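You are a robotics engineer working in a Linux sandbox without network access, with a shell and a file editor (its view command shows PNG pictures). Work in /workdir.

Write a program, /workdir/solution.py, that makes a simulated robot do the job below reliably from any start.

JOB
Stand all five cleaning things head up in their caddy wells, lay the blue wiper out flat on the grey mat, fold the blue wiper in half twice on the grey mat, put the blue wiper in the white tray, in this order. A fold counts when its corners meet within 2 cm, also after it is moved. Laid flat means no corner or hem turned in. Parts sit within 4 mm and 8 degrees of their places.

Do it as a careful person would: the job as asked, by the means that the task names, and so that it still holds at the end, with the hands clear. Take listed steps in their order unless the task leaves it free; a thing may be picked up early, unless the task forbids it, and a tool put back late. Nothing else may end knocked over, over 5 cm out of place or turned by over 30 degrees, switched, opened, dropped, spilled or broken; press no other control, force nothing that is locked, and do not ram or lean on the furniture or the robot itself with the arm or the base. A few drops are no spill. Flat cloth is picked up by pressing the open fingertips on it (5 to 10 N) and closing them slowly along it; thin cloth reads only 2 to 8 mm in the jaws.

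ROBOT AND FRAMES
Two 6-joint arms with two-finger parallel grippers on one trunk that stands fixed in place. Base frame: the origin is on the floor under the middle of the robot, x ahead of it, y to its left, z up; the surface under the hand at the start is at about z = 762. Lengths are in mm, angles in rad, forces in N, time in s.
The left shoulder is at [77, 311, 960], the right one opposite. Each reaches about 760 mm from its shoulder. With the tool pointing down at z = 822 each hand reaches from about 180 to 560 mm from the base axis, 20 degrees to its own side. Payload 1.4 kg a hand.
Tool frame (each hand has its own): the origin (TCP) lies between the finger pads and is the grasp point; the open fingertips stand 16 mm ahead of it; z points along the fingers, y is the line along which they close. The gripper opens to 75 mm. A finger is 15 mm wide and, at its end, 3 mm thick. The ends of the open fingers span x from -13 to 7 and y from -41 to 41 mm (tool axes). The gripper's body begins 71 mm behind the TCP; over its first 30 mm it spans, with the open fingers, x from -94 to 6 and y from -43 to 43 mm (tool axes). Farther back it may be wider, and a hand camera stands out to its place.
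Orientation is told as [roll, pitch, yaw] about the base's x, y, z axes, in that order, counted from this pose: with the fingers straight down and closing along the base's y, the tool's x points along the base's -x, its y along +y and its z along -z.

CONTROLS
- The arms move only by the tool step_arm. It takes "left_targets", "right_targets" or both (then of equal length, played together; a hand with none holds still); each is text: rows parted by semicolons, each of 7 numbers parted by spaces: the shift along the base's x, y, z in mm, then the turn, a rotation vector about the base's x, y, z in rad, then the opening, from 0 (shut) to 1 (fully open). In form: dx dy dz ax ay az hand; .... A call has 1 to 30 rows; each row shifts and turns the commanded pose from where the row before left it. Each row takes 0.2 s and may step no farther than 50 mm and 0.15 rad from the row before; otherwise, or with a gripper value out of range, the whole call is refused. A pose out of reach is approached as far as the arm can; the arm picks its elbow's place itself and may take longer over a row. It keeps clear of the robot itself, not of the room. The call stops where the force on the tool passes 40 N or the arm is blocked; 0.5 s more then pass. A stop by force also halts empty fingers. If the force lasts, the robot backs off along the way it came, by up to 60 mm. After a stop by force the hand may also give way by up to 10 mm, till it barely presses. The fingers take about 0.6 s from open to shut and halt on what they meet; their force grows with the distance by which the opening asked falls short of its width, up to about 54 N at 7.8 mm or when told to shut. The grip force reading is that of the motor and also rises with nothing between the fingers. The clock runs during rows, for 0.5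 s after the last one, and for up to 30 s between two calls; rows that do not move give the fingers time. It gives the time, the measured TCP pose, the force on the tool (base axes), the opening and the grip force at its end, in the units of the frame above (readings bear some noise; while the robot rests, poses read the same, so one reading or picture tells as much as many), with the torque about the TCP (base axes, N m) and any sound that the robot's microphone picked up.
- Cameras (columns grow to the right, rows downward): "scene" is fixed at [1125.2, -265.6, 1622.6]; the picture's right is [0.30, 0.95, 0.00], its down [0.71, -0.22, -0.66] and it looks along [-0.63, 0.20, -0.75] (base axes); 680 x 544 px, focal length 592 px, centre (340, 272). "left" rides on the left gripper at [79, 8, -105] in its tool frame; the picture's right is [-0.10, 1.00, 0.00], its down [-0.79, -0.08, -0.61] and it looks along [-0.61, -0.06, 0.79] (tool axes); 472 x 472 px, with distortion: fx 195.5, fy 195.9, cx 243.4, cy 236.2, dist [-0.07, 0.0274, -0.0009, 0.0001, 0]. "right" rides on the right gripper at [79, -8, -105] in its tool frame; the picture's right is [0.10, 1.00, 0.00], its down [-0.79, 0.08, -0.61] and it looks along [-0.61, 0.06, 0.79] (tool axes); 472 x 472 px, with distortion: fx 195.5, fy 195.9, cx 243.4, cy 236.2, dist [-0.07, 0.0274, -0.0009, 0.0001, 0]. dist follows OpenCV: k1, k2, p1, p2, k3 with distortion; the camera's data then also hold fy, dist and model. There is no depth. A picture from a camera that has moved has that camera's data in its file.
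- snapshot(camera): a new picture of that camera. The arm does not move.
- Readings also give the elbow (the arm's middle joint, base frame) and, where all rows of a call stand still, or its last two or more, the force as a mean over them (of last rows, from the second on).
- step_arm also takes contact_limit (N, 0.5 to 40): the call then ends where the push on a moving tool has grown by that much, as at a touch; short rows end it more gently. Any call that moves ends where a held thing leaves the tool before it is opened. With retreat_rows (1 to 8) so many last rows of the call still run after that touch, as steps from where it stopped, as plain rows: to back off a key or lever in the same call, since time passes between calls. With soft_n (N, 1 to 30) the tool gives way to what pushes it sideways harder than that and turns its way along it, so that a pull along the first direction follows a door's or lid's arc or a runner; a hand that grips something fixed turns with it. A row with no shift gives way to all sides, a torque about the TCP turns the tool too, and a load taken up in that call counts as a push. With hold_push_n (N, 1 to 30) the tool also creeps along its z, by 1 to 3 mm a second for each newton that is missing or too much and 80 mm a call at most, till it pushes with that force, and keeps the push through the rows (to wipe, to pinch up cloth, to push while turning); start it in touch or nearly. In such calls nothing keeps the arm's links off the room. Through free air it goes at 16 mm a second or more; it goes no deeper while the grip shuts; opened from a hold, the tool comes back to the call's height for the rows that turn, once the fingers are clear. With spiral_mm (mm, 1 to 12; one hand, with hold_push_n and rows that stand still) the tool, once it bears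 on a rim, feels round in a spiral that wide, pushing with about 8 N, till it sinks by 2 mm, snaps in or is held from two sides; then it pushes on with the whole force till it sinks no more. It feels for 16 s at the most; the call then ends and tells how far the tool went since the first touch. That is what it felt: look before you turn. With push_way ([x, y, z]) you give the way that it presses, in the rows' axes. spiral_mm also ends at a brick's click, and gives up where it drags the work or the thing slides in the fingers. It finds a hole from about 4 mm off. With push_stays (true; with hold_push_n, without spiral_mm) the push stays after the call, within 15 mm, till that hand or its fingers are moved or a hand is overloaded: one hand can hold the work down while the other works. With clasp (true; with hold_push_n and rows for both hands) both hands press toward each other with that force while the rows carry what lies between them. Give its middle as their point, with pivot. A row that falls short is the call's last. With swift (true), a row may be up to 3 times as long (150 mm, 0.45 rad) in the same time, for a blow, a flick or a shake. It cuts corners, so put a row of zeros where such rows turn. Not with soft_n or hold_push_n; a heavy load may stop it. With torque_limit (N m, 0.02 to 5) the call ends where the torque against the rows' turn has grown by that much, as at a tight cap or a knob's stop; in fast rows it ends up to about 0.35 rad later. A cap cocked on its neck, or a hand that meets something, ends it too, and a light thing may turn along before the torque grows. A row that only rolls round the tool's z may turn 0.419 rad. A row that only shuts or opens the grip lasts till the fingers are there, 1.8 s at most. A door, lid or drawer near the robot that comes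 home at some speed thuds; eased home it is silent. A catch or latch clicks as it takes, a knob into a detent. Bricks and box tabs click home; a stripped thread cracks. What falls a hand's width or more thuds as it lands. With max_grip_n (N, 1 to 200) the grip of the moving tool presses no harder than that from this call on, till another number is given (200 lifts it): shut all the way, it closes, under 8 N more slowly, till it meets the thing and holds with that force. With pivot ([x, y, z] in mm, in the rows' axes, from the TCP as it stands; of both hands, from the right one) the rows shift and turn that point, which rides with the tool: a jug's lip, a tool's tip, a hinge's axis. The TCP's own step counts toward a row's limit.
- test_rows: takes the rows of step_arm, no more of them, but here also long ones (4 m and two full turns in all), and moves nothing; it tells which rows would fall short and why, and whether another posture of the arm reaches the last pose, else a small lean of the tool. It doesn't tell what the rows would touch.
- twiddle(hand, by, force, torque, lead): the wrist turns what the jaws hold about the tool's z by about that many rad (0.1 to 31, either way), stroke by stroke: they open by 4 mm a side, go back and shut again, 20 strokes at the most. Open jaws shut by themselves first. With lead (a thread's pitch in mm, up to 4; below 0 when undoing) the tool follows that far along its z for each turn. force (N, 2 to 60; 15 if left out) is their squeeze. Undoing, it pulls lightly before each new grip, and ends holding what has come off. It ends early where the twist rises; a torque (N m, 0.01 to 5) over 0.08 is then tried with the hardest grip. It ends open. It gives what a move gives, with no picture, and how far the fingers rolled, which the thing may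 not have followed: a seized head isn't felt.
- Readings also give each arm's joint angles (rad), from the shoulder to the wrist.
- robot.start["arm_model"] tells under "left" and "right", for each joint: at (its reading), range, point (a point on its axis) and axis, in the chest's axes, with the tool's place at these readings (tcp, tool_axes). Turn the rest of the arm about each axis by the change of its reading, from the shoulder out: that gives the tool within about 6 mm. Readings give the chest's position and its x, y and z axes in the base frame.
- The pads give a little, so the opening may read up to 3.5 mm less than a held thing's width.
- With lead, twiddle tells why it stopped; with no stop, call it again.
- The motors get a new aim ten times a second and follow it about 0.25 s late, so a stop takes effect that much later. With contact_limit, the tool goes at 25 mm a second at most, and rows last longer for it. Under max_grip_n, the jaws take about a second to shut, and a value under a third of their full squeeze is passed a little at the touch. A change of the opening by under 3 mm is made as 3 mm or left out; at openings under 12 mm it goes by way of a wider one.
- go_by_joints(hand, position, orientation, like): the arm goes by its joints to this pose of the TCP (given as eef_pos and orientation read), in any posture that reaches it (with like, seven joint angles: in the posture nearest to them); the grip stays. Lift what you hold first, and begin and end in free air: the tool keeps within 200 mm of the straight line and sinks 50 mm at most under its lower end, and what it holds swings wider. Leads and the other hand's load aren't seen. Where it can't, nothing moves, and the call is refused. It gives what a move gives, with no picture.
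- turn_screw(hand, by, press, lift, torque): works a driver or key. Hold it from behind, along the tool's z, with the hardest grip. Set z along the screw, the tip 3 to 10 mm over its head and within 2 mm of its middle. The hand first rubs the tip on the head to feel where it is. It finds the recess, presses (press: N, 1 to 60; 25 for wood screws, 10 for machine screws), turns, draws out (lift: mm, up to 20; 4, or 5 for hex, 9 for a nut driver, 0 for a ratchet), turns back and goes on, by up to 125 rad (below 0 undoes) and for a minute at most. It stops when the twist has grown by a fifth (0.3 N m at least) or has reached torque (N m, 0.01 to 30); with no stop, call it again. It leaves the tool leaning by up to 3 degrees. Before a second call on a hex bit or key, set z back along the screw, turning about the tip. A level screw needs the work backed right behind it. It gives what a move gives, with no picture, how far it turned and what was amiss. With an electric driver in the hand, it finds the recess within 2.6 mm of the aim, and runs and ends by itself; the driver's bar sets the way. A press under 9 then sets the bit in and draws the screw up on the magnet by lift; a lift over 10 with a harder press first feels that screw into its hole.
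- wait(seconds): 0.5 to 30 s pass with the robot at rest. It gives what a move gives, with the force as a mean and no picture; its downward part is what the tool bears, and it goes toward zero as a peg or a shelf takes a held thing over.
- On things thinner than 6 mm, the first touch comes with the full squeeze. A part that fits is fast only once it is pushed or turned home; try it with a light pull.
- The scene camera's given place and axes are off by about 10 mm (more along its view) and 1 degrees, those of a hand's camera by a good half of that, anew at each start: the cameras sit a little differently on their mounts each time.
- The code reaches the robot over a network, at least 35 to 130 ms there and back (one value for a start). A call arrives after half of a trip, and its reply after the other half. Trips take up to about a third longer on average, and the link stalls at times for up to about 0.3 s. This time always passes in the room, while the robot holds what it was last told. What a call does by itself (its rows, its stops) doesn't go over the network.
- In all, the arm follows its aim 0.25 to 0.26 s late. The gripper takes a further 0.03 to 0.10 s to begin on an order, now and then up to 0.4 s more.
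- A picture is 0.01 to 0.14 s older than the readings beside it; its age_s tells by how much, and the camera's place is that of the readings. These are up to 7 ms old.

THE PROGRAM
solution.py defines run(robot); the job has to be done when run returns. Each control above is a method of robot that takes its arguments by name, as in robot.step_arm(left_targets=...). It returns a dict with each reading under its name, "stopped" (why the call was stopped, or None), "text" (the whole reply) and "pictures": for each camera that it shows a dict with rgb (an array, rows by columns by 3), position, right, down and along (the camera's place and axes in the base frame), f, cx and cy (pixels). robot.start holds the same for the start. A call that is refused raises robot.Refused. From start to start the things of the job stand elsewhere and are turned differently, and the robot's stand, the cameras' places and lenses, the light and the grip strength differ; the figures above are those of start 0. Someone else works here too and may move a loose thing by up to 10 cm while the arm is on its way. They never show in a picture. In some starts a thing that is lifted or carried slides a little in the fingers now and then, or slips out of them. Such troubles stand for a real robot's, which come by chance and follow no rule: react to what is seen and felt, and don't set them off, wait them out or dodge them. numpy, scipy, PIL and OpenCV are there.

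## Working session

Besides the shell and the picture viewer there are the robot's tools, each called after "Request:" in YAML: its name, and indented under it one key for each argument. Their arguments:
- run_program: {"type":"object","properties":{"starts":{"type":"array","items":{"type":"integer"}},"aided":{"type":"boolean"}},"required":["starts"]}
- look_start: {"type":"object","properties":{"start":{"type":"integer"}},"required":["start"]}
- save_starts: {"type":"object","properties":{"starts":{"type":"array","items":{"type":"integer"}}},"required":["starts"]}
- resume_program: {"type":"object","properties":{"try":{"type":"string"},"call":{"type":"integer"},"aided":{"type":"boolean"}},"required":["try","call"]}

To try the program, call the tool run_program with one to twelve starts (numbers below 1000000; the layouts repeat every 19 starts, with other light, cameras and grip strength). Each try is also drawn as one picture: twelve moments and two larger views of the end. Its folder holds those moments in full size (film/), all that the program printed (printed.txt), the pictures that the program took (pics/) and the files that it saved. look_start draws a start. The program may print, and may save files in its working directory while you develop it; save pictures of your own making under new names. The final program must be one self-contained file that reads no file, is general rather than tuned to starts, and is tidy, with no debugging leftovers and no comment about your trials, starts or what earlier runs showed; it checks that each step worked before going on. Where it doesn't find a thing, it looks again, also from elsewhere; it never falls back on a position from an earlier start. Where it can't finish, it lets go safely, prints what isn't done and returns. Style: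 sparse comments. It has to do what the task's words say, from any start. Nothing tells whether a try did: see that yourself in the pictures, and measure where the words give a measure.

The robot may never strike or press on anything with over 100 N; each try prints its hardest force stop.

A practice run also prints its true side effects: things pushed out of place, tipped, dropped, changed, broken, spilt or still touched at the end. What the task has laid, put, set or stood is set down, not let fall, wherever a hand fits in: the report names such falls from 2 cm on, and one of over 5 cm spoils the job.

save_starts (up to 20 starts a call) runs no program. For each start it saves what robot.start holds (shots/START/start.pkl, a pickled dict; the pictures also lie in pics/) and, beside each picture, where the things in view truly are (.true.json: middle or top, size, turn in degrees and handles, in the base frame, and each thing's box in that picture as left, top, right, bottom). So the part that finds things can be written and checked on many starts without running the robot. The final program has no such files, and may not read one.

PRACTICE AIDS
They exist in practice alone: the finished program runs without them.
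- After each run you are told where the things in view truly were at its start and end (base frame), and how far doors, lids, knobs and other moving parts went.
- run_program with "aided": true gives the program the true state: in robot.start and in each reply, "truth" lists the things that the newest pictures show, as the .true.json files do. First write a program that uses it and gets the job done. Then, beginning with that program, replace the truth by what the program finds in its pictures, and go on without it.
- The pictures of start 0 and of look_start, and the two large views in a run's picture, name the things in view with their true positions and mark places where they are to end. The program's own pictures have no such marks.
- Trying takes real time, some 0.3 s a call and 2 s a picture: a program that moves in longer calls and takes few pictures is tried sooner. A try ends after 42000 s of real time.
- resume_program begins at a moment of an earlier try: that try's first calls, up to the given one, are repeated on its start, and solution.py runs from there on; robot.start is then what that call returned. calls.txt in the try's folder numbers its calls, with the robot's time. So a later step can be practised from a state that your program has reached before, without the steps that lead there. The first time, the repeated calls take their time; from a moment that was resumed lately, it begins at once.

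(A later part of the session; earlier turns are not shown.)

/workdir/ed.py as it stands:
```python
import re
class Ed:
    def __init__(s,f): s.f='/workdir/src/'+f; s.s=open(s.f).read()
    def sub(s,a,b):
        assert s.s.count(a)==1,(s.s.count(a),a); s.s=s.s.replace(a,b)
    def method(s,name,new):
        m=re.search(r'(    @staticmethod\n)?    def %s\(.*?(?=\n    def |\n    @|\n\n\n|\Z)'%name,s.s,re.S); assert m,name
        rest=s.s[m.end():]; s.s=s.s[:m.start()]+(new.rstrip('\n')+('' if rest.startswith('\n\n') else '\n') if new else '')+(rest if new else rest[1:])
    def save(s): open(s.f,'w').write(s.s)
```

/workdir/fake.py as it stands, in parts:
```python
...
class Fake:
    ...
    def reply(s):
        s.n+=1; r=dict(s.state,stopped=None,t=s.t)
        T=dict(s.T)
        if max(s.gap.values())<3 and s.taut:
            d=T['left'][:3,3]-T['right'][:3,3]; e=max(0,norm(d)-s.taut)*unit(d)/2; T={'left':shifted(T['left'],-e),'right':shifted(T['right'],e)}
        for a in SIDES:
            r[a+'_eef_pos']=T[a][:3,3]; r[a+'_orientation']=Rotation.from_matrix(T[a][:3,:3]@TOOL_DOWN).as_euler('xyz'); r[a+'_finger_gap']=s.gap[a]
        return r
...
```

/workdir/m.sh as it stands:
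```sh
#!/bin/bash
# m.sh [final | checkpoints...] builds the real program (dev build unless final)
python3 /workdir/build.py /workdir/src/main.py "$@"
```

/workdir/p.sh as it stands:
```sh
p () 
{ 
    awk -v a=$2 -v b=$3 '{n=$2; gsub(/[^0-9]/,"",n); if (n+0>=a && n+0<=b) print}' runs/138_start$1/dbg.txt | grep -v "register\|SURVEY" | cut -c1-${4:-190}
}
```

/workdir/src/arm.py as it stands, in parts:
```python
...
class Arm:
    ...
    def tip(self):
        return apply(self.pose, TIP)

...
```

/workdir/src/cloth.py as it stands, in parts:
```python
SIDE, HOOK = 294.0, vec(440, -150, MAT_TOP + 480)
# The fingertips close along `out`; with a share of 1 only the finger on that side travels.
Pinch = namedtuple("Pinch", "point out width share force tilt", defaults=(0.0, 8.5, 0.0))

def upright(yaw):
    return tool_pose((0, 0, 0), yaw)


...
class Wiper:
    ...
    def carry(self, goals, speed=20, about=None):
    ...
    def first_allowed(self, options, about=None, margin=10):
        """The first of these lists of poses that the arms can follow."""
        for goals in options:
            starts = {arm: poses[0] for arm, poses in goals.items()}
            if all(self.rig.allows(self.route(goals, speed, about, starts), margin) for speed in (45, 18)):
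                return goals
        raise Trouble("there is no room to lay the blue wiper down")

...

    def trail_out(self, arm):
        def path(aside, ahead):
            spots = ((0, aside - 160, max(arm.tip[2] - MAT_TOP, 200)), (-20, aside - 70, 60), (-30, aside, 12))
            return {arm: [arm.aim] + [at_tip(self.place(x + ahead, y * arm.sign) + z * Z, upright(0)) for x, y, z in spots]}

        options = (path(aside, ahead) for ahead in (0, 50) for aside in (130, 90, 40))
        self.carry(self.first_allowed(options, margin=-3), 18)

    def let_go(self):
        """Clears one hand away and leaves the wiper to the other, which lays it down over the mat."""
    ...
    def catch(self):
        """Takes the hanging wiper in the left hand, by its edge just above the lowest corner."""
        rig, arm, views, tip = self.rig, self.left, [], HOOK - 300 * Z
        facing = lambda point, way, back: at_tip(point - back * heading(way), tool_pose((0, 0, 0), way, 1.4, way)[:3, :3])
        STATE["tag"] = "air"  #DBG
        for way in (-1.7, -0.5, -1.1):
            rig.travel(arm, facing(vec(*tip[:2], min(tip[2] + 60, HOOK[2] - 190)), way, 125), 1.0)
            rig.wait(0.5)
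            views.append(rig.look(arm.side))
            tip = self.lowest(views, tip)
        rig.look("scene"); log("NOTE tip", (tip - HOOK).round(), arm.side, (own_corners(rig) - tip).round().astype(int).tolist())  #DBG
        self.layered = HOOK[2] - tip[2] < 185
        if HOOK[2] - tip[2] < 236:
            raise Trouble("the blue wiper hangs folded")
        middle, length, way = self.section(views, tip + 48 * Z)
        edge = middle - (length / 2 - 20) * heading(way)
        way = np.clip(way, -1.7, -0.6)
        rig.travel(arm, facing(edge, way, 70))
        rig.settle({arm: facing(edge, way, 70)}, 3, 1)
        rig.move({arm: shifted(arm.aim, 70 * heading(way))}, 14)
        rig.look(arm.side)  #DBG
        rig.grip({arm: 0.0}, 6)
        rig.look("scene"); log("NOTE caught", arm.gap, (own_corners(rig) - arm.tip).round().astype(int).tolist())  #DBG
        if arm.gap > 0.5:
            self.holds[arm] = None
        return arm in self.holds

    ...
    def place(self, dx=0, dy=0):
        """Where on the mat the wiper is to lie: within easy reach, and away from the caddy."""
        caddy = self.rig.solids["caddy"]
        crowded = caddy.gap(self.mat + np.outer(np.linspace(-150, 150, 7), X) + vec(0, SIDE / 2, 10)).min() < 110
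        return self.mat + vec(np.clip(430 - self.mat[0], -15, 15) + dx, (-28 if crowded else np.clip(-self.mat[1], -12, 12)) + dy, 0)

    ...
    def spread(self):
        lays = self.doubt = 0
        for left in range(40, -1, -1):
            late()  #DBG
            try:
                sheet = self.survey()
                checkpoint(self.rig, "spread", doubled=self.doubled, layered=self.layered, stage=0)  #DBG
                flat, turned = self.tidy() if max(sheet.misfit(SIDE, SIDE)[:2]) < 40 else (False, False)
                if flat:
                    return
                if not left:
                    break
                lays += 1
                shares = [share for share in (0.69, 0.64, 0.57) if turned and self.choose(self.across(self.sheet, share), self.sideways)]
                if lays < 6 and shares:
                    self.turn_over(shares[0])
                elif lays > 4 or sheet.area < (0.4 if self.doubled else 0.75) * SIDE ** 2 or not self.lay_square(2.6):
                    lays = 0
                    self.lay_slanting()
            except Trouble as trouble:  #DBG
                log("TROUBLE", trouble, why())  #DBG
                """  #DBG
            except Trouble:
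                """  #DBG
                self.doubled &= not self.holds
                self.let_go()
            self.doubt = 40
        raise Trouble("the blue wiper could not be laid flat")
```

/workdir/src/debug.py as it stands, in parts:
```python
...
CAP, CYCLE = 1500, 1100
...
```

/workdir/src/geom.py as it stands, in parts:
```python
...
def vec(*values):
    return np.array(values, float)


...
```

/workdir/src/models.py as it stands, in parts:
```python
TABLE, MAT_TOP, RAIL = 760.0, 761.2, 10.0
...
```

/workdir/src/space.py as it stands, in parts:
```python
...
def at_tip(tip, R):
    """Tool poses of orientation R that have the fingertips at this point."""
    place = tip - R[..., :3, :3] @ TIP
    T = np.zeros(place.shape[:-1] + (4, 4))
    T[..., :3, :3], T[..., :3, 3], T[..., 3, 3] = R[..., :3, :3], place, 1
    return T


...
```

View /workdir/v/a.png

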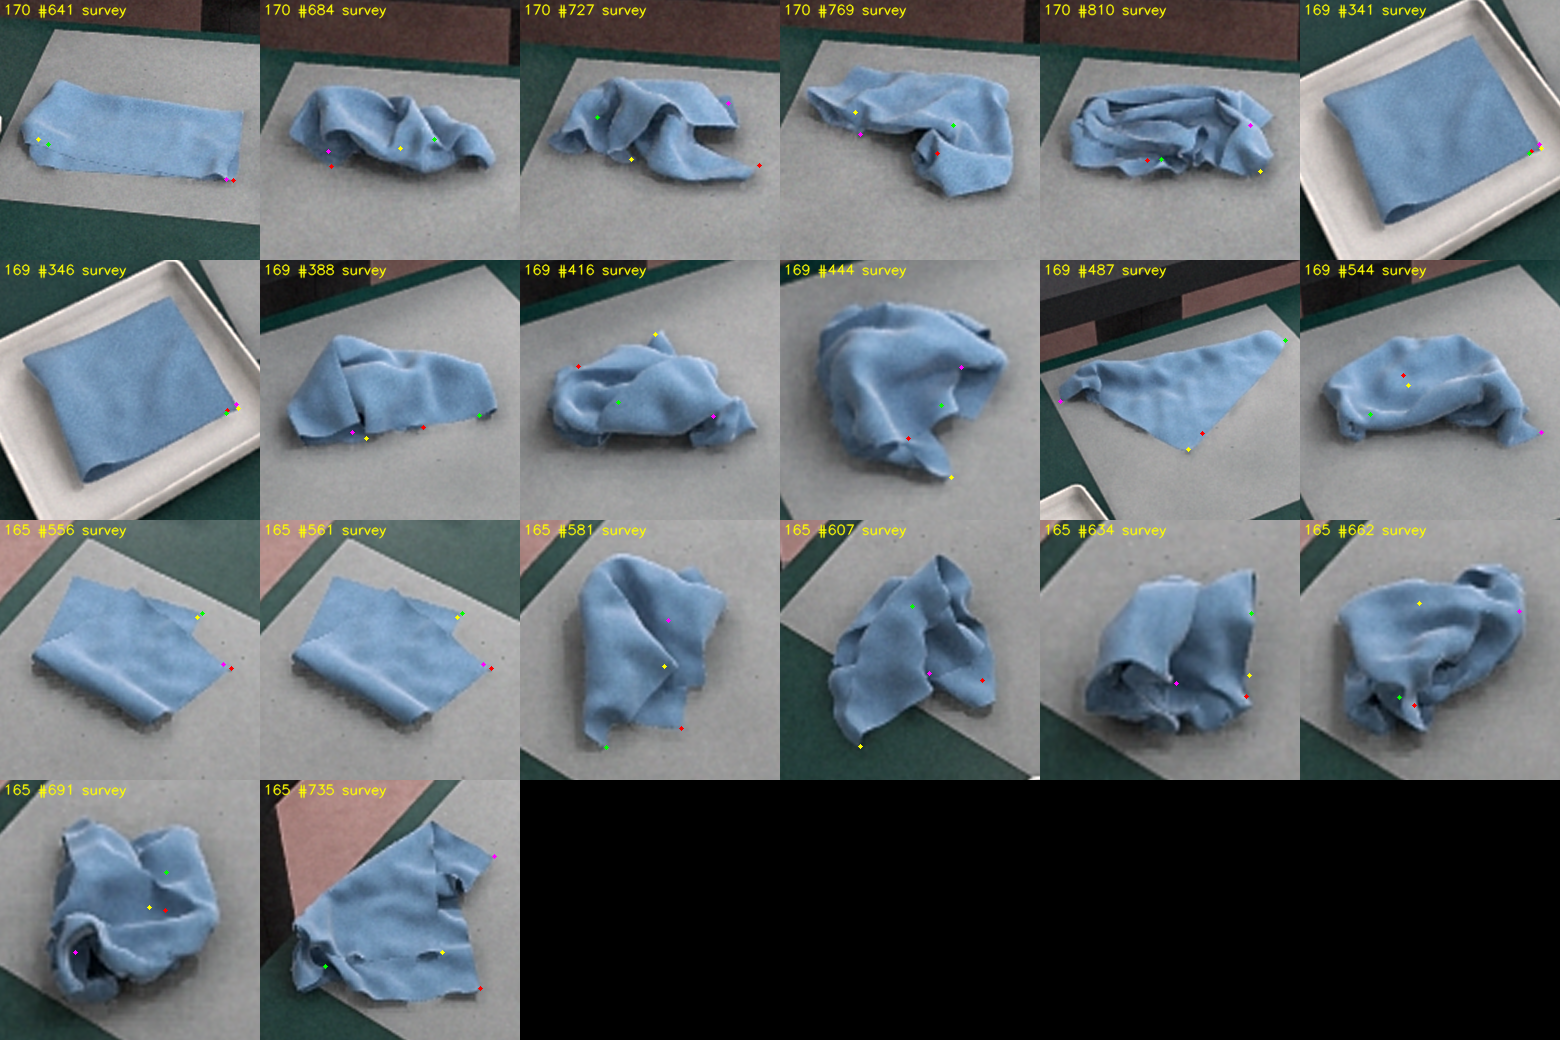

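```bash
cd /workdir && cat > /tmp/e.py <<'E'
from ed import Ed
e=Ed('cloth.py')
e.method('trail_out','''    def trail_out(self, arm):
        """Lays the hanging wiper down at full length, which leaves its lowest corner bare."""
        def path(ahead, first, last):
            spots = ((0, first, np.clip(arm.tip[2] - MAT_TOP, 250, 350)), (0, first + 10, 240), (-20, last - 50, 45), (-30, last, 12))
            return {arm: [arm.aim] + [at_tip(self.place(x + ahead, y * arm.sign) + z * Z, upright(0)) for x, y, z in spots]}

        options = itertools.starmap(path, itertools.product((0, 50), (-120, -80, -30, 30), (150, 110, 60)))
        self.carry(self.first_allowed(options, margin=-3), 18)
''')
e.sub('''        self.layered = HOOK[2] - tip[2] < 185
        if HOOK[2] - tip[2] < 236:''','''        self.layered = HOOK[2] - tip[2] < 270
        if HOOK[2] - tip[2] < 255:''')
e.save()
E
PYTHONPATH=. python3 /tmp/e.py; cat t_h.py; python3 t_h.py 0 1 2 4 7 9 12 16 18 2>&1 | cut -c1-220; cat src/debug.py | head -40
```

```text
# offline: hang, catch, slanting lay, let_go, hem lay
exec(open('fake.py').read())
def log(*a): pass
LOG.append({})
def pairs(*a): pass
def trace(*a): pass
def own_corners(rig): return np.zeros((4,3))
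for n in map(int,sys.argv[1:]):
  res=[]
  for H in (150,200,240,320,'left'):
    rig=layout_rig(n); w=Folder(rig); rig.park(); R,L=rig.right,rig.left; r=''
    w.lowest=lambda views,guess: R.tip-(300 if H=='left' else H)*Z+vec(10,10,0)
    w.section=lambda views,point: (point,80,-1.2)
    grip=rig.grip; drops=[]
    def g(o,*a,**k):
        if len(w.holds)==1 and max(o.values())>.3: drops.append(round(list(o)[0].tip[2]-MAT_TOP))
        return grip(o,*a,**k)
    rig.grip=g
    try:
        w.sheet=rect(w.place(),294,294)
        if H=='left': w.hang_up(); w.offer(); rig.grip({R:.5}); del w.holds[R]; raise Trouble('left')
        w.hang_up(); w.offer(); rig.robot.taut=H-10; w.hang_up=w.offer=lambda:0; w.lay_slanting(); r='ok'
    except Trouble as t: r=str(t)[-22:]; w.let_go()
    res.append((H,r,drops))
  for way in (1,-1):
    rig=layout_rig(n); w=Folder(rig); rig.park(); w.sheet=rect(w.place(),294,294); w.way=-way; rig.robot.taut=215
    try: res.append(w.lay_square(9))
    except Trouble as t: res.append(str(t))
  print(n,*res)
0 (150, 'lue wiper hangs folded', [12]) (200, 'lue wiper hangs folded', [12]) (240, 'lue wiper hangs folded', [12]) (320, 'ok', []) ('left', 'left', [12]) True True
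1 (150, 'lue wiper hangs folded', [12]) (200, 'lue wiper hangs folded', [12]) (240, 'lue wiper hangs folded', [12]) (320, 'ok', []) ('left', 'left', [12]) True True
2 (150, 'lue wiper hangs folded', [12]) (200, 'lue wiper hangs folded', [12]) (240, 'lue wiper hangs folded', [12]) (320, 'ok', []) ('left', 'left', [12]) True True
4 (150, 'lue wiper hangs folded', [12]) (200, 'lue wiper hangs folded', [12]) (240, 'lue wiper hangs folded', [12]) (320, 'ok', []) ('left', 'left', [12]) True True
7 (150, 'lue wiper hangs folded', [12]) (200, 'lue wiper hangs folded', [12]) (240, 'lue wiper hangs folded', [12]) (320, 'ok', []) ('left', 'left', [12]) True True
9 (150, 'lue wiper hangs folded', [12]) (200, 'lue wiper hangs folded', [12]) (240, 'lue wiper hangs folded', [12]) (320, 'ok', []) ('left', 'left', [12]) True True
12 (150, 'lue wiper hangs folded', [12]) (200, 'lue wiper hangs folded', [12]) (240, 'lue wiper hangs folded', [12]) (320, 'ok', []) ('left', 'left', [12]) True True
16 (150, 'lue wiper hangs folded', [12]) (200, 'lue wiper hangs folded', [12]) (240, 'lue wiper hangs folded', [12]) (320, 'ok', []) ('left', 'left', [12]) True True
18 (150, 'lue wiper hangs folded', [12]) (200, 'lue wiper hangs folded', [12]) (240, 'lue wiper hangs folded', [12]) (320, 'ok', []) ('left', 'left', [12]) True True
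import pickle, sys, os, base64, zlib
np.set_printoptions(precision=1, suppress=True, linewidth=200)
LOG = []
STATE = {}
def log(*a):
    with open("dbg.txt", "a") as f:
        print("[%.0f #%d]" % (STATE["rig"].reply.get("t", 0), STATE["rig"].robot.n) if "rig" in STATE else "", *a, file=f)
class Spy:
    def __init__(s, robot):
        s.r = robot; s.start = robot.start; s.Refused = robot.Refused; s.truth = robot.start.get("truth"); s.n = 0
    def __getattr__(s, name):
        f = getattr(s.r, name)
        def call(**k):
            r = f(**k); s.n += 1
            if name == "snapshot": s.truth = r.get("truth")
            return r
        return call
def record(rig, view, picture):
    STATE["rig"] = rig
    view.number = rig.robot.n
    LOG.append(dict(n=rig.robot.n, cam=view.name, view=view, lens={k: v for k, v in picture.items() if k != "rgb"}, gain=rig.gains[view.name].copy(),
                    truth=rig.robot.truth, tools={s: a.pose for s, a in rig.arms.items()}, gaps={s: a.gap for s, a in rig.arms.items()},
                    joints={s: a.joints for s, a in rig.arms.items()}, t=rig.reply.get("t"), tag=STATE.get("tag")))
    for e in LOG[-12:-11]:
        if "view" in e: e["pose"] = e.pop("view").pose
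def dump(rig, **more):
    out = [{**{k: v for k, v in e.items() if k != "view"}, **({"pose": e["view"].pose} if "view" in e else {})} for e in LOG]
    arms = {s: dict(error=a.error, doubt=a.doubt, mount=a.mount, tips=[t[:2] for t in a.tips], sightings=a.sightings) for s, a in rig.arms.items()}
    start = {k: v for k, v in rig.robot.start.items() if k != "pictures"}
    pickle.dump(dict(log=out, arms=arms, mat=rig.mat.pose if rig.mat else None, scene=rig.scene_pose, start=start, gains=rig.gains, **more), open("log.pkl", "wb"))
def truth(rig, name):
    return next((t for t in rig.robot.truth or [] if name in t["name"]), None)
def checkpoint(rig, name, **more):
    """Saves what a resumed run needs."""
    st = STATE.get("start") or rig.robot.start
    start = {k: v for k, v in st.items() if k not in ("pictures", "text")}
    start["pictures"] = {c: {**p, "rgb": np.zeros((4, 4, 3), np.uint8)} for c, p in st["pictures"].items()}
    arms = {s: dict(error=a.error, doubt=a.doubt, sightings=a.sightings, tips=[t[:2] for t in a.tips], opening=a.opening, command=a.command) for s, a in rig.arms.items()}
    pickle.dump(dict(n=rig.robot.n, t=rig.reply.get('t', 0), start=start, arms=arms, mat=rig.mat.pose, scene=rig.scene_pose, gains=rig.gains, solids={n: b.pose for n, b in rig.solids.items()}, more=more), open(f"cp_{rig.robot.n:04d}_{name}.pkl", "wb"))
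def restore(robot):
```

```bash
cd /workdir && cat > /tmp/e.py <<'E'
from ed import Ed
e=Ed('cloth.py')
e.sub('''SIDE, HOOK = 294.0, vec(440, -150, MAT_TOP + 480)
''','''SIDE, HOOK = 294.0, vec(440, -150, MAT_TOP + 480)
PATIENCE = 4200.0
''')
e.sub('''                if not left:
                    break
                lays += 1''','''                if not left or self.rig.reply["t"] > PATIENCE:
                    break
                lays += 1''')
e.save()
E
PYTHONPATH=. python3 /tmp/e.py; sed -i 's/^CAP, CYCLE = .*/CAP, CYCLE = 1800, 1000/' src/debug.py; grep -n "CAP" src/debug.py; ./m.sh; cp -r src old/src_139; df -h /workdir | tail -1; du -sh runs
```

```text
103:CAP, CYCLE = 1800, 1000
106:    if STATE["rig"].reply["t"] > CAP: raise Late
/dev/vda        252G  5.9G   76G   8% /
3.7G	runs
```

Request:
run_program:
  starts: [176,177,178,179,180,181,182,183,184,185,186,187]
  aided: true

```text
start 176: the program ran to its end; ended at 1262 s after 732 calls; force stops 0; side effects: none; picture: runs/139_start176/film.png
truly, at the start (base frame, mm): cleaning caddy middle [617.0, 363.0, 778.0], turned 118.0 degrees; alcohol dispenser middle [532.0, 200.0, 808.0], turned 84.0 degrees; swab tube middle [348.0, 455.0, 803.0], turned -98.0 degrees; flux pen middle [433.0, 408.0, 767.0], turned 12.0 degrees; board brush middle [386.0, 326.0, 776.0], turned 0.0 degrees; cleaning gel bottle middle [488.0, 325.0, 804.0], turned 19.0 degrees; blue wiper middle [406.0, -305.0, 781.0], its own corners [[349.0, -243.0, 763.0], [373.0, -376.0, 776.0], [420.0, -378.0, 782.0], [451.0, -212.0, 761.0]], 26% lying open; grey mat top [505.0, 0.0, 762.0], turned -90.0 degrees; wiper tray top [650.0, -325.0, 764.0], turned -90.0 degrees; white tray middle [650.0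, -325.0, 772.0], turned -90.0 degrees
truly, at the end (base frame, mm): cleaning caddy middle [616.0, 363.0, 778.0], turned 118.0 degrees; alcohol dispenser middle [652.0, 296.0, 812.0], turned 127.0 degrees; swab tube middle [628.0, 342.0, 809.0], turned -110.0 degrees; flux pen middle [609.0, 375.0, 826.0], turned -5.0 degrees; board brush middle [594.0, 405.0, 830.0], turned 117.0 degrees; cleaning gel bottle middle [576.0, 439.0, 810.0], turned 62.0 degrees; blue wiper middle [655.0, -315.0, 766.0], its own corners [[721.0, -242.0, 769.0], [722.0, -245.0, 769.0], [724.0, -243.0, 765.0], [726.0, -242.0, 765.0]], 27% lying open; grey mat top [505.0, 0.0, 762.0], turned -90.0 degrees; wiper tray top [650.0, -325.0, 764.0], turned -90.0 degrees; white tray middle [650.0, -325.0, 772.0], turned -90.0 degrees
The job is done.

start 177: the program ran to its end; ended at 1762 s after 980 calls; force stops 0; side effects: none; picture: runs/139_start177/film.png
truly, at the start (base frame, mm): cleaning caddy middle [584.0, 328.0, 778.0], turned 80.0 degrees; alcohol dispenser middle [381.0, 247.0, 806.0], turned -101.0 degrees; swab tube middle [445.0, 327.0, 803.0], turned 68.0 degrees; flux pen middle [197.0, 372.0, 768.0], turned -179.0 degrees; board brush middle [283.0, 325.0, 776.0], turned -1.0 degrees; cleaning gel bottle middle [290.0, 440.0, 804.0], turned 176.0 degrees; blue wiper middle [300.0, -296.0, 782.0], its own corners [[245.0, -243.0, 761.0], [271.0, -364.0, 768.0], [301.0, -360.0, 782.0], [360.0, -226.0, 760.0]], 27% lying open; grey mat top [405.0, 0.0, 762.0], turned -90.0 degrees; wiper tray top [564.0, -329.0, 764.0], turned -85.0 degrees; white tray middle [564.0, -329.0, 772.0], turned -85.0 degrees; white plastic bag middle [631.0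, 611.0, 788.0]
truly, at the end (base frame, mm): cleaning caddy middle [582.0, 328.0, 778.0], turned 80.0 degrees; alcohol dispenser middle [568.0, 253.0, 812.0], turned -65.0 degrees; swab tube middle [579.0, 305.0, 809.0], turned 104.0 degrees; flux pen middle [584.0, 341.0, 826.0], turned 87.0 degrees; board brush middle [589.0, 375.0, 830.0], turned 80.0 degrees; cleaning gel bottle middle [596.0, 413.0, 810.0], turned 151.0 degrees; blue wiper middle [554.0, -324.0, 767.0], its own corners [[609.0, -243.0, 767.0], [608.0, -239.0, 766.0], [613.0, -248.0, 766.0], [615.0, -246.0, 765.0]], 27% lying open; grey mat top [405.0, 0.0, 762.0], turned -90.0 degrees; wiper tray top [564.0, -329.0, 764.0], turned -85.0 degrees; white tray middle [564.0, -329.0, 772.0], turned -85.0 degrees
The job is done.

start 178: the program ran to its end; ended at 1905 s after 1104 calls; force stops 0; side effects: none; picture: runs/139_start178/film.png
truly, at the start (base frame, mm): cleaning caddy middle [527.0, 471.0, 778.0], turned -147.0 degrees; alcohol dispenser middle [405.0, 338.0, 806.0], turned -57.0 degrees; swab tube middle [371.0, 465.0, 803.0], turned -90.0 degrees; flux pen middle [244.0, 432.0, 777.0], turned 0.0 degrees; board brush middle [288.0, 425.0, 776.0], turned -3.0 degrees; cleaning gel bottle middle [229.0, 342.0, 804.0], turned -93.0 degrees; blue wiper middle [313.0, -239.0, 779.0], its own corners [[264.0, -199.0, 761.0], [279.0, -318.0, 770.0], [318.0, -296.0, 789.0], [380.0, -165.0, 761.0]], 27% lying open; grey mat top [405.0, 100.0, 762.0], turned -90.0 degrees; wiper tray top [618.0, -209.0, 764.0], turned -77.0 degrees; white tray middle [618.0, -209.0, 772.0], turned -77.0 degrees
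truly, at the end (base frame, mm): cleaning caddy middle [526.0, 471.0, 778.0], turned -147.0 degrees; alcohol dispenser middle [589.0, 512.0, 812.0], turned -10.0 degrees; swab tube middle [546.0, 483.0, 809.0], turned -120.0 degrees; flux pen middle [514.0, 463.0, 826.0], turned 0.0 degrees; board brush middle [485.0, 444.0, 830.0], turned 32.0 degrees; cleaning gel bottle middle [454.0, 423.0, 810.0], turned 165.0 degrees; blue wiper middle [378.0, 41.0, 775.0], its own corners [[394.0, 196.0, 763.0], [396.0, 67.0, 763.0], [429.0, -69.0, 763.0], [353.0, 93.0, 763.0]], 28% lying open; grey mat top [405.0, 100.0, 762.0], turned -90.0 degrees; wiper tray top [617.0, -215.0, 764.0], turned -75.0 degrees
Not done: laying the blue wiper out flat; the first fold; the second fold; putting the blue wiper in the tray.

start 179: the program ran to its end; ended at 1126 s after 633 calls; force stops 0; side effects: none; picture: runs/139_start179/film.png
truly, at the start (base frame, mm): cleaning caddy middle [611.0, 398.0, 778.0], turned -58.0 degrees; alcohol dispenser middle [416.0, 303.0, 806.0], turned -81.0 degrees; swab tube middle [417.0, 563.0, 803.0], turned -175.0 degrees; flux pen middle [265.0, 374.0, 767.0], turned 3.0 degrees; board brush middle [339.0, 380.0, 776.0], turned 4.0 degrees; cleaning gel bottle middle [345.0, 492.0, 804.0], turned 33.0 degrees; blue wiper middle [346.0, -326.0, 778.0], its own corners [[289.0, -260.0, 761.0], [323.0, -385.0, 763.0], [345.0, -394.0, 788.0], [391.0, -211.0, 761.0]], 28% lying open; grey mat top [455.0, 50.0, 762.0], turned -90.0 degrees; wiper tray top [631.0, -288.0, 764.0], turned -89.0 degrees
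truly, at the end (base frame, mm): cleaning caddy middle [610.0, 397.0, 778.0], turned -58.0 degrees; alcohol dispenser middle [569.0, 462.0, 812.0], turned -124.0 degrees; swab tube middle [598.0, 417.0, 809.0], turned -175.0 degrees; flux pen middle [618.0, 384.0, 826.0], turned 73.0 degrees; board brush middle [636.0, 356.0, 830.0], turned 120.0 degrees; cleaning gel bottle middle [656.0, 325.0, 810.0], turned -10.0 degrees; blue wiper middle [628.0, -289.0, 767.0], its own corners [[704.0, -222.0, 768.0], [702.0, -222.0, 766.0], [699.0, -223.0, 765.0], [702.0, -224.0, 769.0]], 26% lying open; grey mat top [455.0, 50.0, 762.0], turned -90.0 degrees; wiper tray top [631.0, -289.0, 764.0], turned -89.0 degrees; white tray middle [631.0, -289.0, 772.0], turned -89.0 degrees
The job is done.

start 180: the program ran to its end; ended at 1026 s after 597 calls; force stops 0; side effects: none; picture: runs/139_start180/film.png
truly, at the start (base frame, mm): cleaning caddy middle [579.0, 476.0, 778.0], turned 77.0 degrees; alcohol dispenser middle [437.0, 350.0, 806.0], turned -117.0 degrees; swab tube middle [455.0, 484.0, 803.0], turned -92.0 degrees; flux pen middle [294.0, 432.0, 777.0], turned 0.0 degrees; board brush middle [336.0, 426.0, 776.0], turned 0.0 degrees; cleaning gel bottle middle [435.0, 537.0, 804.0], turned -179.0 degrees; blue wiper middle [342.0, -263.0, 778.0], its own corners [[303.0, -215.0, 766.0], [286.0, -331.0, 761.0], [356.0, -329.0, 803.0], [406.0, -142.0, 761.0]], 32% lying open; grey mat top [455.0, 100.0, 762.0], turned -90.0 degrees; wiper tray top [611.0, -238.0, 764.0], turned -89.0 degrees
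truly, at the end (base frame, mm): cleaning caddy middle [578.0, 476.0, 778.0], turned 77.0 degrees; alcohol dispenser middle [561.0, 401.0, 812.0], turned -55.0 degrees; swab tube middle [574.0, 453.0, 809.0], turned -31.0 degrees; flux pen middle [581.0, 489.0, 826.0], turned 89.0 degrees; board brush middle [589.0, 522.0, 830.0], turned 77.0 degrees; cleaning gel bottle middle [597.0, 560.0, 810.0], turned -88.0 degrees; blue wiper middle [609.0, -236.0, 767.0], its own corners [[680.0, -171.0, 765.0], [679.0, -169.0, 765.0], [681.0, -165.0, 772.0], [680.0, -164.0, 768.0]], 26% lying open; grey mat top [455.0, 100.0, 762.0], turned -90.0 degrees; wiper tray top [611.0, -238.0, 764.0], turned -89.0 degrees; white tray middle [611.0, -238.0, 772.0], turned -89.0 degrees
The job is done.

start 181: the program ran to its end; ended at 1782 s after 954 calls; force stops 0; side effects: none; picture: runs/139_start181/film.png
truly, at the start (base frame, mm): cleaning caddy middle [661.0, 266.0, 779.0], turned 94.0 degrees; alcohol dispenser middle [456.0, 257.0, 806.0], turned -16.0 degrees; swab tube middle [484.0, 482.0, 803.0], turned 68.0 degrees; flux pen middle [294.0, 332.0, 777.0], turned 0.0 degrees; board brush middle [344.0, 331.0, 776.0], turned 5.0 degrees; cleaning gel bottle middle [520.0, 406.0, 804.0], turned 41.0 degrees; blue wiper middle [315.0, -343.0, 777.0], its own corners [[275.0, -294.0, 761.0], [264.0, -423.0, 761.0], [301.0, -407.0, 786.0], [389.0, -263.0, 761.0]], 28% lying open; grey mat top [455.0, 0.0, 762.0], turned -90.0 degrees; wiper tray top [613.0, -331.0, 764.0], turned -87.0 degrees
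truly, at the end (base frame, mm): cleaning caddy middle [653.0, 268.0, 779.0], turned 92.0 degrees; alcohol dispenser middle [656.0, 193.0, 814.0], turned 3.0 degrees; swab tube middle [655.0, 244.0, 810.0], turned 53.0 degrees; flux pen middle [653.0, 282.0, 827.0], turned -46.0 degrees; board brush middle [652.0, 316.0, 831.0], turned 92.0 degrees; cleaning gel bottle middle [650.0, 353.0, 810.0], turned -4.0 degrees; blue wiper middle [606.0, -322.0, 768.0], its own corners [[682.0, -259.0, 773.0], [670.0, -261.0, 781.0], [675.0, -265.0, 780.0], [682.0, -257.0, 765.0]], 26% lying open; grey mat top [455.0, 0.0, 762.0], turned -90.0 degrees; wiper tray top [613.0, -331.0, 764.0], turned -87.0 degrees; white tray middle [613.0, -331.0, 772.0], turned -87.0 degrees
The job is done.

start 182: the program ran to its end; ended at 1206 s after 710 calls; force stops 0; side effects: none; picture: runs/139_start182/film.png
truly, at the start (base frame, mm): cleaning caddy middle [492.0, 382.0, 778.0], turned 67.0 degrees; alcohol dispenser middle [364.0, 258.0, 806.0], turned -100.0 degrees; swab tube middle [304.0, 431.0, 803.0], turned -24.0 degrees; flux pen middle [219.0, 330.0, 767.0], turned 1.0 degrees; board brush middle [283.0, 328.0, 776.0], turned 0.0 degrees; cleaning gel bottle middle [333.0, 349.0, 804.0], turned -27.0 degrees; blue wiper middle [271.0, -345.0, 782.0], its own corners [[197.0, -320.0, 761.0], [282.0, -421.0, 776.0], [302.0, -406.0, 780.0], [289.0, -250.0, 762.0]], 27% lying open; grey mat top [405.0, 0.0, 762.0], turned -90.0 degrees; wiper tray top [629.0, -330.0, 764.0], turned -85.0 degrees
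truly, at the end (base frame, mm): cleaning caddy middle [492.0, 382.0, 778.0], turned 67.0 degrees; alcohol dispenser middle [462.0, 311.0, 812.0], turned -63.0 degrees; swab tube middle [482.0, 359.0, 809.0], turned 57.0 degrees; flux pen middle [497.0, 394.0, 826.0], turned 116.0 degrees; board brush middle [511.0, 426.0, 830.0], turned 67.0 degrees; cleaning gel bottle middle [524.0, 461.0, 810.0], turned 36.0 degrees; blue wiper middle [633.0, -332.0, 768.0], its own corners [[699.0, -260.0, 768.0], [693.0, -260.0, 781.0], [695.0, -257.0, 775.0], [701.0, -264.0, 768.0]], 25% lying open; grey mat top [405.0, 0.0, 762.0], turned -90.0 degrees; wiper tray top [629.0, -330.0, 764.0], turned -85.0 degrees; white tray middle [629.0, -330.0, 772.0], turned -85.0 degrees
The job is done.

start 183: the program ran to its end; ended at 1857 s after 1073 calls; force stops 0; side effects: none; picture: runs/139_start183/film.png
truly, at the start (base frame, mm): cleaning caddy middle [523.0, 305.0, 778.0], turned 11.0 degrees; alcohol dispenser middle [367.0, 309.0, 806.0], turned -94.0 degrees; swab tube middle [335.0, 511.0, 803.0], turned 27.0 degrees; flux pen middle [207.0, 398.0, 767.0], turned 1.0 degrees; board brush middle [283.0, 380.0, 776.0], turned 1.0 degrees; cleaning gel bottle middle [512.0, 434.0, 804.0], turned -21.0 degrees; blue wiper middle [291.0, -291.0, 780.0], its own corners [[228.0, -257.0, 761.0], [277.0, -384.0, 767.0], [318.0, -355.0, 779.0], [305.0, -166.0, 761.0]], 27% lying open; grey mat top [405.0, 50.0, 762.0], turned -90.0 degrees; wiper tray top [582.0, -269.0, 764.0], turned -82.0 degrees; white tray middle [582.0, -269.0, 772.0], turned -82.0 degrees
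truly, at the end (base frame, mm): cleaning caddy middle [522.0, 305.0, 778.0], turned 12.0 degrees; alcohol dispenser middle [447.0, 291.0, 812.0], turned -53.0 degrees; swab tube middle [499.0, 301.0, 809.0], turned -22.0 degrees; flux pen middle [536.0, 309.0, 826.0], turned 7.0 degrees; board brush middle [569.0, 316.0, 830.0], turned 12.0 degrees; cleaning gel bottle middle [606.0, 323.0, 810.0], turned -71.0 degrees; blue wiper middle [350.0, -5.0, 766.0], its own corners [[329.0, 71.0, 763.0], [372.0, 157.0, 763.0], [531.0, -57.0, 768.0], [374.0, -122.0, 773.0]], 70% lying open; grey mat top [405.0, 50.0, 762.0], turned -90.0 degrees; wiper tray top [582.0, -269.0, 764.0], turned -82.0 degrees; white tray middle [582.0, -269.0, 772.0], turned -82.0 degrees
Not done: laying the blue wiper out flat; the first fold; the second fold; putting the blue wiper in the tray.

start 184: the program ran to its end; ended at 1197 s after 684 calls; force stops 0; side effects: none; picture: runs/139_start184/film.png
truly, at the start (base frame, mm): cleaning caddy middle [657.0, 316.0, 778.0], turned -65.0 degrees; alcohol dispenser middle [515.0, 245.0, 806.0], turned -79.0 degrees; swab tube middle [537.0, 345.0, 803.0], turned 89.0 degrees; flux pen middle [469.0, 361.0, 767.0], turned -5.0 degrees; board brush middle [380.0, 331.0, 776.0], turned -2.0 degrees; cleaning gel bottle middle [382.0, 481.0, 804.0], turned 139.0 degrees; blue wiper middle [385.0, -301.0, 778.0], its own corners [[336.0, -234.0, 761.0], [346.0, -344.0, 770.0], [442.0, -408.0, 760.0], [436.0, -193.0, 763.0]], 35% lying open; grey mat top [505.0, 0.0, 762.0], turned -90.0 degrees; wiper tray top [699.0, -325.0, 764.0], turned -97.0 degrees
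truly, at the end (base frame, mm): cleaning caddy middle [656.0, 316.0, 778.0], turned -65.0 degrees; alcohol dispenser middle [622.0, 385.0, 812.0], turned -114.0 degrees; swab tube middle [646.0, 337.0, 809.0], turned 85.0 degrees; flux pen middle [661.0, 303.0, 826.0], turned 52.0 degrees; board brush middle [676.0, 272.0, 830.0], turned 115.0 degrees; cleaning gel bottle middle [693.0, 239.0, 810.0], turned 180.0 degrees; blue wiper middle [703.0, -318.0, 767.0], its own corners [[780.0, -255.0, 766.0], [783.0, -259.0, 766.0], [783.0, -259.0, 768.0], [777.0, -259.0, 765.0]], 26% lying open; grey mat top [505.0, 0.0, 762.0], turned -90.0 degrees; wiper tray top [699.0, -325.0, 764.0], turned -97.0 degrees; white tray middle [699.0, -325.0, 772.0], turned -97.0 degrees
The job is done.

start 185: the program ran to its end; ended at 1421 s after 767 calls; force stops 0; side effects: none; picture: runs/139_start185/film.png
truly, at the start (base frame, mm): cleaning caddy middle [557.0, 334.0, 778.0], turned 179.0 degrees; alcohol dispenser middle [379.0, 301.0, 806.0], turned -99.0 degrees; swab tube middle [296.0, 476.0, 803.0], turned 164.0 degrees; flux pen middle [244.0, 369.0, 777.0], turned 177.0 degrees; board brush middle [286.0, 375.0, 776.0], turned 0.0 degrees; cleaning gel bottle middle [504.0, 455.0, 804.0], turned 35.0 degrees; blue wiper middle [306.0, -258.0, 781.0], its own corners [[251.0, -201.0, 763.0], [284.0, -330.0, 765.0], [308.0, -309.0, 803.0], [363.0, -161.0, 761.0]], 25% lying open; grey mat top [405.0, 50.0, 762.0], turned -90.0 degrees; wiper tray top [570.0, -282.0, 764.0], turned -89.0 degrees; white tray middle [570.0, -282.0, 772.0], turned -89.0 degrees
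truly, at the end (base frame, mm): cleaning caddy middle [557.0, 334.0, 778.0], turned 179.0 degrees; alcohol dispenser middle [632.0, 332.0, 812.0], turned -100.0 degrees; swab tube middle [581.0, 333.0, 809.0], turned 43.0 degrees; flux pen middle [542.0, 335.0, 826.0], turned -18.0 degrees; board brush middle [509.0, 334.0, 830.0], turned 179.0 degrees; cleaning gel bottle middle [470.0, 335.0, 810.0], turned 18.0 degrees; blue wiper middle [574.0, -284.0, 768.0], its own corners [[645.0, -207.0, 766.0], [643.0, -210.0, 778.0], [637.0, -216.0, 765.0], [637.0, -220.0, 767.0]], 26% lying open; grey mat top [405.0, 50.0, 762.0], turned -90.0 degrees; wiper tray top [570.0, -282.0, 764.0], turned -89.0 degrees; white tray middle [570.0, -282.0, 772.0], turned -89.0 degrees
The job is done.

start 186: the program ran to its end; ended at 1177 s after 633 calls; force stops 0; side effects: none; picture: runs/139_start186/film.png
truly, at the start (base frame, mm): cleaning caddy middle [617.0, 395.0, 778.0], turned 130.0 degrees; alcohol dispenser middle [475.0, 301.0, 806.0], turned 15.0 degrees; swab tube middle [408.0, 381.0, 803.0], turned -45.0 degrees; flux pen middle [239.0, 391.0, 768.0], turned -177.0 degrees; board brush middle [336.0, 375.0, 776.0], turned 0.0 degrees; cleaning gel bottle middle [382.0, 292.0, 804.0], turned -23.0 degrees; blue wiper middle [341.0, -325.0, 781.0], its own corners [[267.0, -278.0, 763.0], [291.0, -400.0, 771.0], [373.0, -373.0, 772.0], [370.0, -211.0, 761.0]], 28% lying open; grey mat top [455.0, 50.0, 762.0], turned -90.0 degrees; wiper tray top [669.0, -261.0, 764.0], turned -88.0 degrees
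truly, at the end (base frame, mm): cleaning caddy middle [614.0, 394.0, 778.0], turned 129.0 degrees; alcohol dispenser middle [661.0, 335.0, 812.0], turned 40.0 degrees; swab tube middle [629.0, 376.0, 809.0], turned -171.0 degrees; flux pen middle [605.0, 405.0, 826.0], turned -148.0 degrees; board brush middle [584.0, 431.0, 830.0], turned 129.0 degrees; cleaning gel bottle middle [560.0, 462.0, 810.0], turned -88.0 degrees; blue wiper middle [664.0, -239.0, 769.0], its own corners [[729.0, -174.0, 766.0], [729.0, -162.0, 768.0], [732.0, -166.0, 774.0], [721.0, -161.0, 766.0]], 25% lying open; grey mat top [455.0, 50.0, 762.0], turned -90.0 degrees; wiper tray top [669.0, -261.0, 764.0], turned -88.0 degrees; white tray middle [669.0, -261.0, 772.0], turned -88.0 degrees
The job is done.

start 187: the program ran to its end; ended at 1454 s after 858 calls; force stops 0; side effects: none; picture: runs/139_start187/film.png
truly, at the start (base frame, mm): cleaning caddy middle [650.0, 264.0, 778.0], turned -40.0 degrees; alcohol dispenser middle [470.0, 150.0, 806.0], turned -97.0 degrees; swab tube middle [450.0, 335.0, 803.0], turned 86.0 degrees; flux pen middle [345.0, 228.0, 777.0], turned 0.0 degrees; board brush middle [386.0, 226.0, 776.0], turned 0.0 degrees; cleaning gel bottle middle [448.0, 217.0, 804.0], turned 139.0 degrees; blue wiper middle [395.0, -436.0, 780.0], its own corners [[340.0, -368.0, 761.0], [327.0, -489.0, 783.0], [388.0, -508.0, 766.0], [476.0, -382.0, 761.0]], 28% lying open; grey mat top [505.0, -100.0, 762.0], turned -90.0 degrees; wiper tray top [650.0, -425.0, 764.0], turned -90.0 degrees
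truly, at the end (base frame, mm): cleaning caddy middle [649.0, 263.0, 778.0], turned -41.0 degrees; alcohol dispenser middle [590.0, 313.0, 812.0], turned -48.0 degrees; swab tube middle [631.0, 280.0, 809.0], turned 1.0 degrees; flux pen middle [659.0, 255.0, 826.0], turned 46.0 degrees; board brush middle [686.0, 232.0, 830.0], turned 140.0 degrees; cleaning gel bottle middle [715.0, 207.0, 810.0], turned -171.0 degrees; blue wiper middle [650.0, -421.0, 767.0], its own corners [[732.0, -366.0, 772.0], [729.0, -368.0, 774.0], [731.0, -367.0, 768.0], [732.0, -366.0, 771.0]], 26% lying open; grey mat top [505.0, -100.0, 762.0], turned -90.0 degrees; wiper tray top [650.0, -425.0, 764.0], turned -90.0 degrees; white tray middle [650.0, -425.0, 772.0], turned -90.0 degrees
The job is done.
```

```bash
cd /workdir; cat ov.sh; ./ov.sh 139 | cut -c1-700
```

```text
#!/bin/bash
# ov.sh NNN : batch overview
for d in runs/$1_*; do echo -n "== ${d#*start}"; grep 'PAIRS [12d]\|TROUBLE\|DONE\|LEFT\|NOTE brush -\?1' $d/dbg.txt | sed 's/ xy .*//; s/ [lr] reach.*//; s/TROUBLE SETBACK the/!!/; s/TROUBLE/!/; s/PAIRS /P/; s/\. */ /g; s/^\[[0-9]* #\([0-9]*\)\]/\1/; s/NOTE brush \(-\?1\).*/b\1/; s/NOTE //; s/ the / /g; s/blue wiper/w/; s/came out //; s/ \]/]/; s/\[ /[/' | uniq -f1 -c | awk '{c=$1; $1=""; printf " |%s%s", $0, (c>1?" x"c:"")}' | tr -s ' '; echo; done
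== 176 | 143 ! left arm was stopped on its way | 260 LEFT [] | 395 b-1 | 405 P1 [4 6] | 422 Pdrawn [4 6] | 433 P2 [4 4 7 2 7 6] | 458 P2 [3 3 7 3 8 6] | 458 DONE | 491 ! w hangs folded | 548 b-1 | 679 P1 [5 5] | 696 Pdrawn [2 5] | 707 P2 [5 6 8 6 7 2] | 732 P2 [3 5 6 5 6 2] | 732 DONE
== 177 | 145 ! flux pen isn't where it was seen | 234 LEFT [] | 401 P1 [5 2] | 419 Pdrawn [4 7] | 431 P2 [13 13 4 3 14 13] | 457 P2 [11 11 2 7 11 11] | 457 DONE | 719 b-1 | 729 P1 [8 4] | 749 Pdrawn [24 4] | 759 P2 [25 26 23 4 26 25] | 759 !! second fold askew | 777 ! there is no room for left arm | 817 b-1 | 917 b1 | 927 P1 [5 4] | 944 Pdrawn [6 4] | 955 P2 [6 15 13 21 19 3] | 980 P2 [4 6 7 10 10 3] | 980 DONE
== 178 | 175 ! left arm was stopped on its way | 253 LEFT [] | 355 !! arms were stopped with w | 413 ! w hangs folded | 569 b-1 | 683 ! fingers don't get hold of w | 740 ! hands can't get at w | 752 ! there is no room for right arm x4 | 799 ! a move lies beyond right arm's reach | 810 ! there is no room for right arm x4 | 857 ! a move lies beyond right arm's reach | 868 ! there is no room for right arm x4 | 923 ! hands can't get at w | 1098 ! left hand doesn't catch w | 1104 ! LATE
== 179 | 228 LEFT [] | 356 P1 [4 7] | 376 Pdrawn [5 7] | 387 P2 [2 12 6 12 6 8] | 411 P2 [1 4 5 3 4 6] | 411 DONE | 577 P1 [6 4] | 597 Pdrawn [5 4] | 608 P2 [4 8 2 3 4 7] | 633 P2 [3 6 3 3 4 5] | 633 DONE
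== 180 | 187 LEFT [] | 320 b1 | 330 P1 [4 5] | 350 Pdrawn [5 6] | 361 P2 [13 11 9 3 9 9] | 361 !! second fold askew | 426 b1 x2 | 542 P1 [3 2] | 561 Pdrawn [2 12] | 573 P2 [2 12 13 11 11 5] | 597 P2 [2 9 8 8 6 4] | 597 DONE
== 181 | 188 LEFT [] | 255 ! w hangs folded x5 | 748 ! there is no room to lay w down | 891 b1 | 901 P1 [12 11] | 918 Pdrawn [12 13] | 930 P2 [17 12 11 7 25 21] | 954 P2 [15 12 8 6 20 18] | 954 DONE
== 182 | 236 LEFT [] | 373 P1 [9 10] | 393 Pdrawn [9 28] | 404 P2 [4 4 21 3 18 19] | 404 !! second fold askew | 521 ! w hangs folded | 654 P1 [8 7] | 674 Pdrawn [7 8] | 685 P2 [18 13 6 6 20 14] | 710 P2 [14 9 4 7 16 12] | 710 DONE
== 183 | 219 LEFT [] | 364 P1 [17 67] | 377 !! finger doesn't get under w | 572 ! w isn't where it was seen | 632 ! there is no room for left arm | 756 b-1 | 766 P1 [7 9] | 787 Pdrawn [7 26] | 797 P2 [37 22 4 19 35 19] | 797 !! second fold askew | 832 b-1 | 897 ! there is no room to carry w | 950 b-1 x2 | 1073 ! LATE
== 184 | 167 ! caddy isn't where it was seen | 224 LEFT [] | 438 P1 [6 6] | 455 Pdrawn [6 6] | 467 P2 [3 8 9 10 10 7] | 492 P2 [1 5 7 5 7 6] | 492 DONE | 516 ! w hangs folded | 630 P1 [4 10] | 647 Pdrawn [4 7] | 659 P2 [5 4 5 2 6 7] | 684 P2 [5 5 5 2 6 7] | 684 DONE
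== 185 | 188 LEFT [] | 293 P1 [4 7] | 312 Pdrawn [4 6] | 324 P2 [4 18 13 15 11 8] | 349 P2 [3 7 11 4 11 14] | 349 DONE | 455 P1 [7 4] | 473 Pdrawn [11 3] | 485 P2 [12 16 9 4 9 11] | 511 P2 [5 7 8 3 9 8] | 511 DONE | 710 P1 [4 3] | 729 Pdrawn [11 2] | 741 P2 [14 15 14 20 18 3] | 767 P2 [13 12 15 16 16 4] | 767 DONE
== 186 | 187 LEFT [] | 312 P1 [5 7] | 331 Pdrawn [3 8] | 342 P2 [3 8 6 6 6 11] | 367 P2 [1 4 6 3 5 6] | 367 DONE | 390 ! w hangs folded x2 | 580 P1 [4 7] | 598 Pdrawn [4 6] | 609 P2 [11 14 2 9 12 15] | 633 P2 [12 12 15 8 8 14] | 633 DONE
== 187 | 129 ! board brush has slipped out of fingers | 244 LEFT [] | 353 P1 [3 3] | 370 Pdrawn [3 2] | 382 P2 [4 12 9 9 5 5] | 408 P2 [1 5 7 4 6 5] | 408 DONE | 517 P1 [5 8] | 536 Pdrawn [5 8] | 547 P2 [10 13 6 7 6 10] | 573 P2 [4 8 6 6 5 5] | 573 DONE | 715 b1 | 802 P1 [4 5] | 821 Pdrawn [3 5] | 833 P2 [3 5 2 7 5 3] | 858 P2 [4 4 1 6 5 3] | 858 DONE
```

```bash
cd /workdir && sed -i 's/138/${R:-139}/' p.sh; cat p.sh; source p.sh; p 178 335 362 200; echo; p 176 136 146 220; echo; p 178 170 176 220; echo; p 184 160 168 200; echo; p 177 140 146 200; ./ov.sh 138 | grep -o 'P1 \[[0-9 ]*\] | [0-9]* Pdrawn \[[0-9 ]*\]' | sed 's/| [0-9]* Pdrawn//' | tr '\n' ' '
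```

```text
p () 
{ 
    awk -v a=$2 -v b=$3 '{n=$2; gsub(/[^0-9]/,"",n); if (n+0>=a && n+0<=b) print}' runs/${R:-139}_start$1/dbg.txt | grep -v "register\|SURVEY" | cut -c1-${4:-190}
}
[556 #338] refined [array([ 0.1, -2. ,  0. ]), array([-0.2,  0.1,  0. ])]
[561 #342] pressed right [-3.1 -2.   1. ] [-2.4 -1.1  7.9]
[561 #342] pressed left [ 1.2 -1.1  0.6] [ 0.6 -0.4 10.8]
[566 #346] lifted right GAP 1.8
[566 #347] lifted left GAP 1.8
[572 #350] span 266 [ 2.9 -2.8  1.7] [1.1 3.  0.4]
[572 #351] NOTE brush 0 [242.  24. 132.] -0.0
[582 #353] stopped None ["row 14 (row 14: the arm would meet the robot's body; short by 10.0 mm and 0.052 rad)"]
[583 #354] stopped None ["row 1 (row 1: the arm would meet the robot's body; short by 5.0 mm and 0.017 rad)"]
[584 #355] stopped None ["row 1 (row 1: the arm would meet the robot's body; short by 7.0 mm and 0.017 rad)"]
[584 #355] TROUBLE SETBACK the arms were stopped with the blue wiper r reach 0.06 43/44 j5 beam 29 room 29 alcohol dispenser; l reach 0.18 9/44 j3 beam 60 room 60 alcohol dispenser apart 72
[598 #362] NOTE hems [1.2, 8.1]
[598 #362] CHOICE hem [2 1] [2. 1.]

[207 #136] confirm pen s0.97 f162 u0.95 [-5.5 -1.4 -3.3] tilt 90/90 0.90 99/101
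[212 #140] at [0.8 0.  0.6] [ 0.9 -2.1  2. ]
[214 #141] gap -1.0
[217 #143] stopped stopped in row 4 (left hand): the held thing left the tool; the commanded pose is now the measured one []
[217 #143] TROUBLE the left arm was stopped on its way l reach 0.13 3/21 j3 beam 256 room 14 swab tube apart 497

[288 #172] at [ 0.2  0.  -0.5] [ 0.2 -0.3  1.9]
[290 #173] gap -0.3999999999999986
[294 #175] stopped stopped in row 4 (left hand): the held thing left the tool; the commanded pose is now the measured one []
[294 #175] TROUBLE the left arm was stopped on its way l reach 0.14 17/20 j3 beam 98 room 14 flux pen apart 504

[262 #163] at [ 0.9  0.2 -0.5] [-1.   1.  -0.3]
[263 #164] gap -0.3999999999999986
[271 #167] sight0 bru s0.88 f92 u0.00 [0.1 2.2 1.8] tilt 1/2 [0.8 1.4 1.4] due 104
[271 #167] caddy cad s0.90 f28 u1.00 [0.1 1.6 0.8] tilt 0/0 [-0.4 -0.6 -0.1]
[271 #167] TROUBLE the caddy isn't where it was seen l reach 0.13 4/27 j3 beam 180 room 14 flux pen apart 465

[239 #141] caddy cad s0.96 f527 u1.00 [ 0.3 -0.7 -0.7] tilt 0/0 [-1.3  2.5 -0.5]
[239 #141] locate dis s0.66 f142 u0.79 [ 0.5 -0.3  1.7] tilt 0/0 
[239 #141] locate tub s0.84 f246 u0.94 [ 0.2 -0.8  0.9] tilt 0/0 
[239 #141] locate pen s0.88 f158 u0.80 [-0.3  0.2 -0.6] tilt 90/90 
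[239 #141] locate bru s0.86 f125 u0.85 [ 1.5 -0.9  0.9] tilt 0/0 
[239 #141] locate bot s0.59 f57 u0.74 [ 0.8 -0.6  0.3] tilt 0/0 
[239 #141] MOVE flux pen True cost 0.6 lean 1.1 h76 up 1
[243 #143] confirm pen s0.91 f61 u0.80 [ 2.3 -0.2 -0.8] tilt 90/90 0.80 61/67
[245 #145] TROUBLE the flux pen isn't where it was seen l reach 0.11 8/9 j3 beam 178 room 60 alcohol dispenser apart 407
P1 [8 7]  [6 7] P1 [8 4]  [8 5] P1 [5 5]  [5 4] P1 [6 8]  [6 10] P1 [7 7]  [6 5] P1 [6 6]  [5 12] P1 [8 6]  [9 5] P1 [7 4]  [7 3] P1 [6 7]  [8 7] P1 [5 5]  [5 2] P1 [5 7]  [11 5] P1 [5 4]  [5 3] P1 [3 8]  [3 8] P1 [4 6]  [4 3] P1 [6 7]  [6 5] P1 [7 6]  [1 6] P1 [10 1]  [12 1] P1 [6 6]  [7 6] P1 [5 8]  [5 9] P1 [20 10]  [23 11] P1 [4 6]  [5 2] P1 [5 8]  [3 7] P1 [5 5]  [5 5] P1 [4 9]  [1 8] P1 [4 19]  [3 27] 
```

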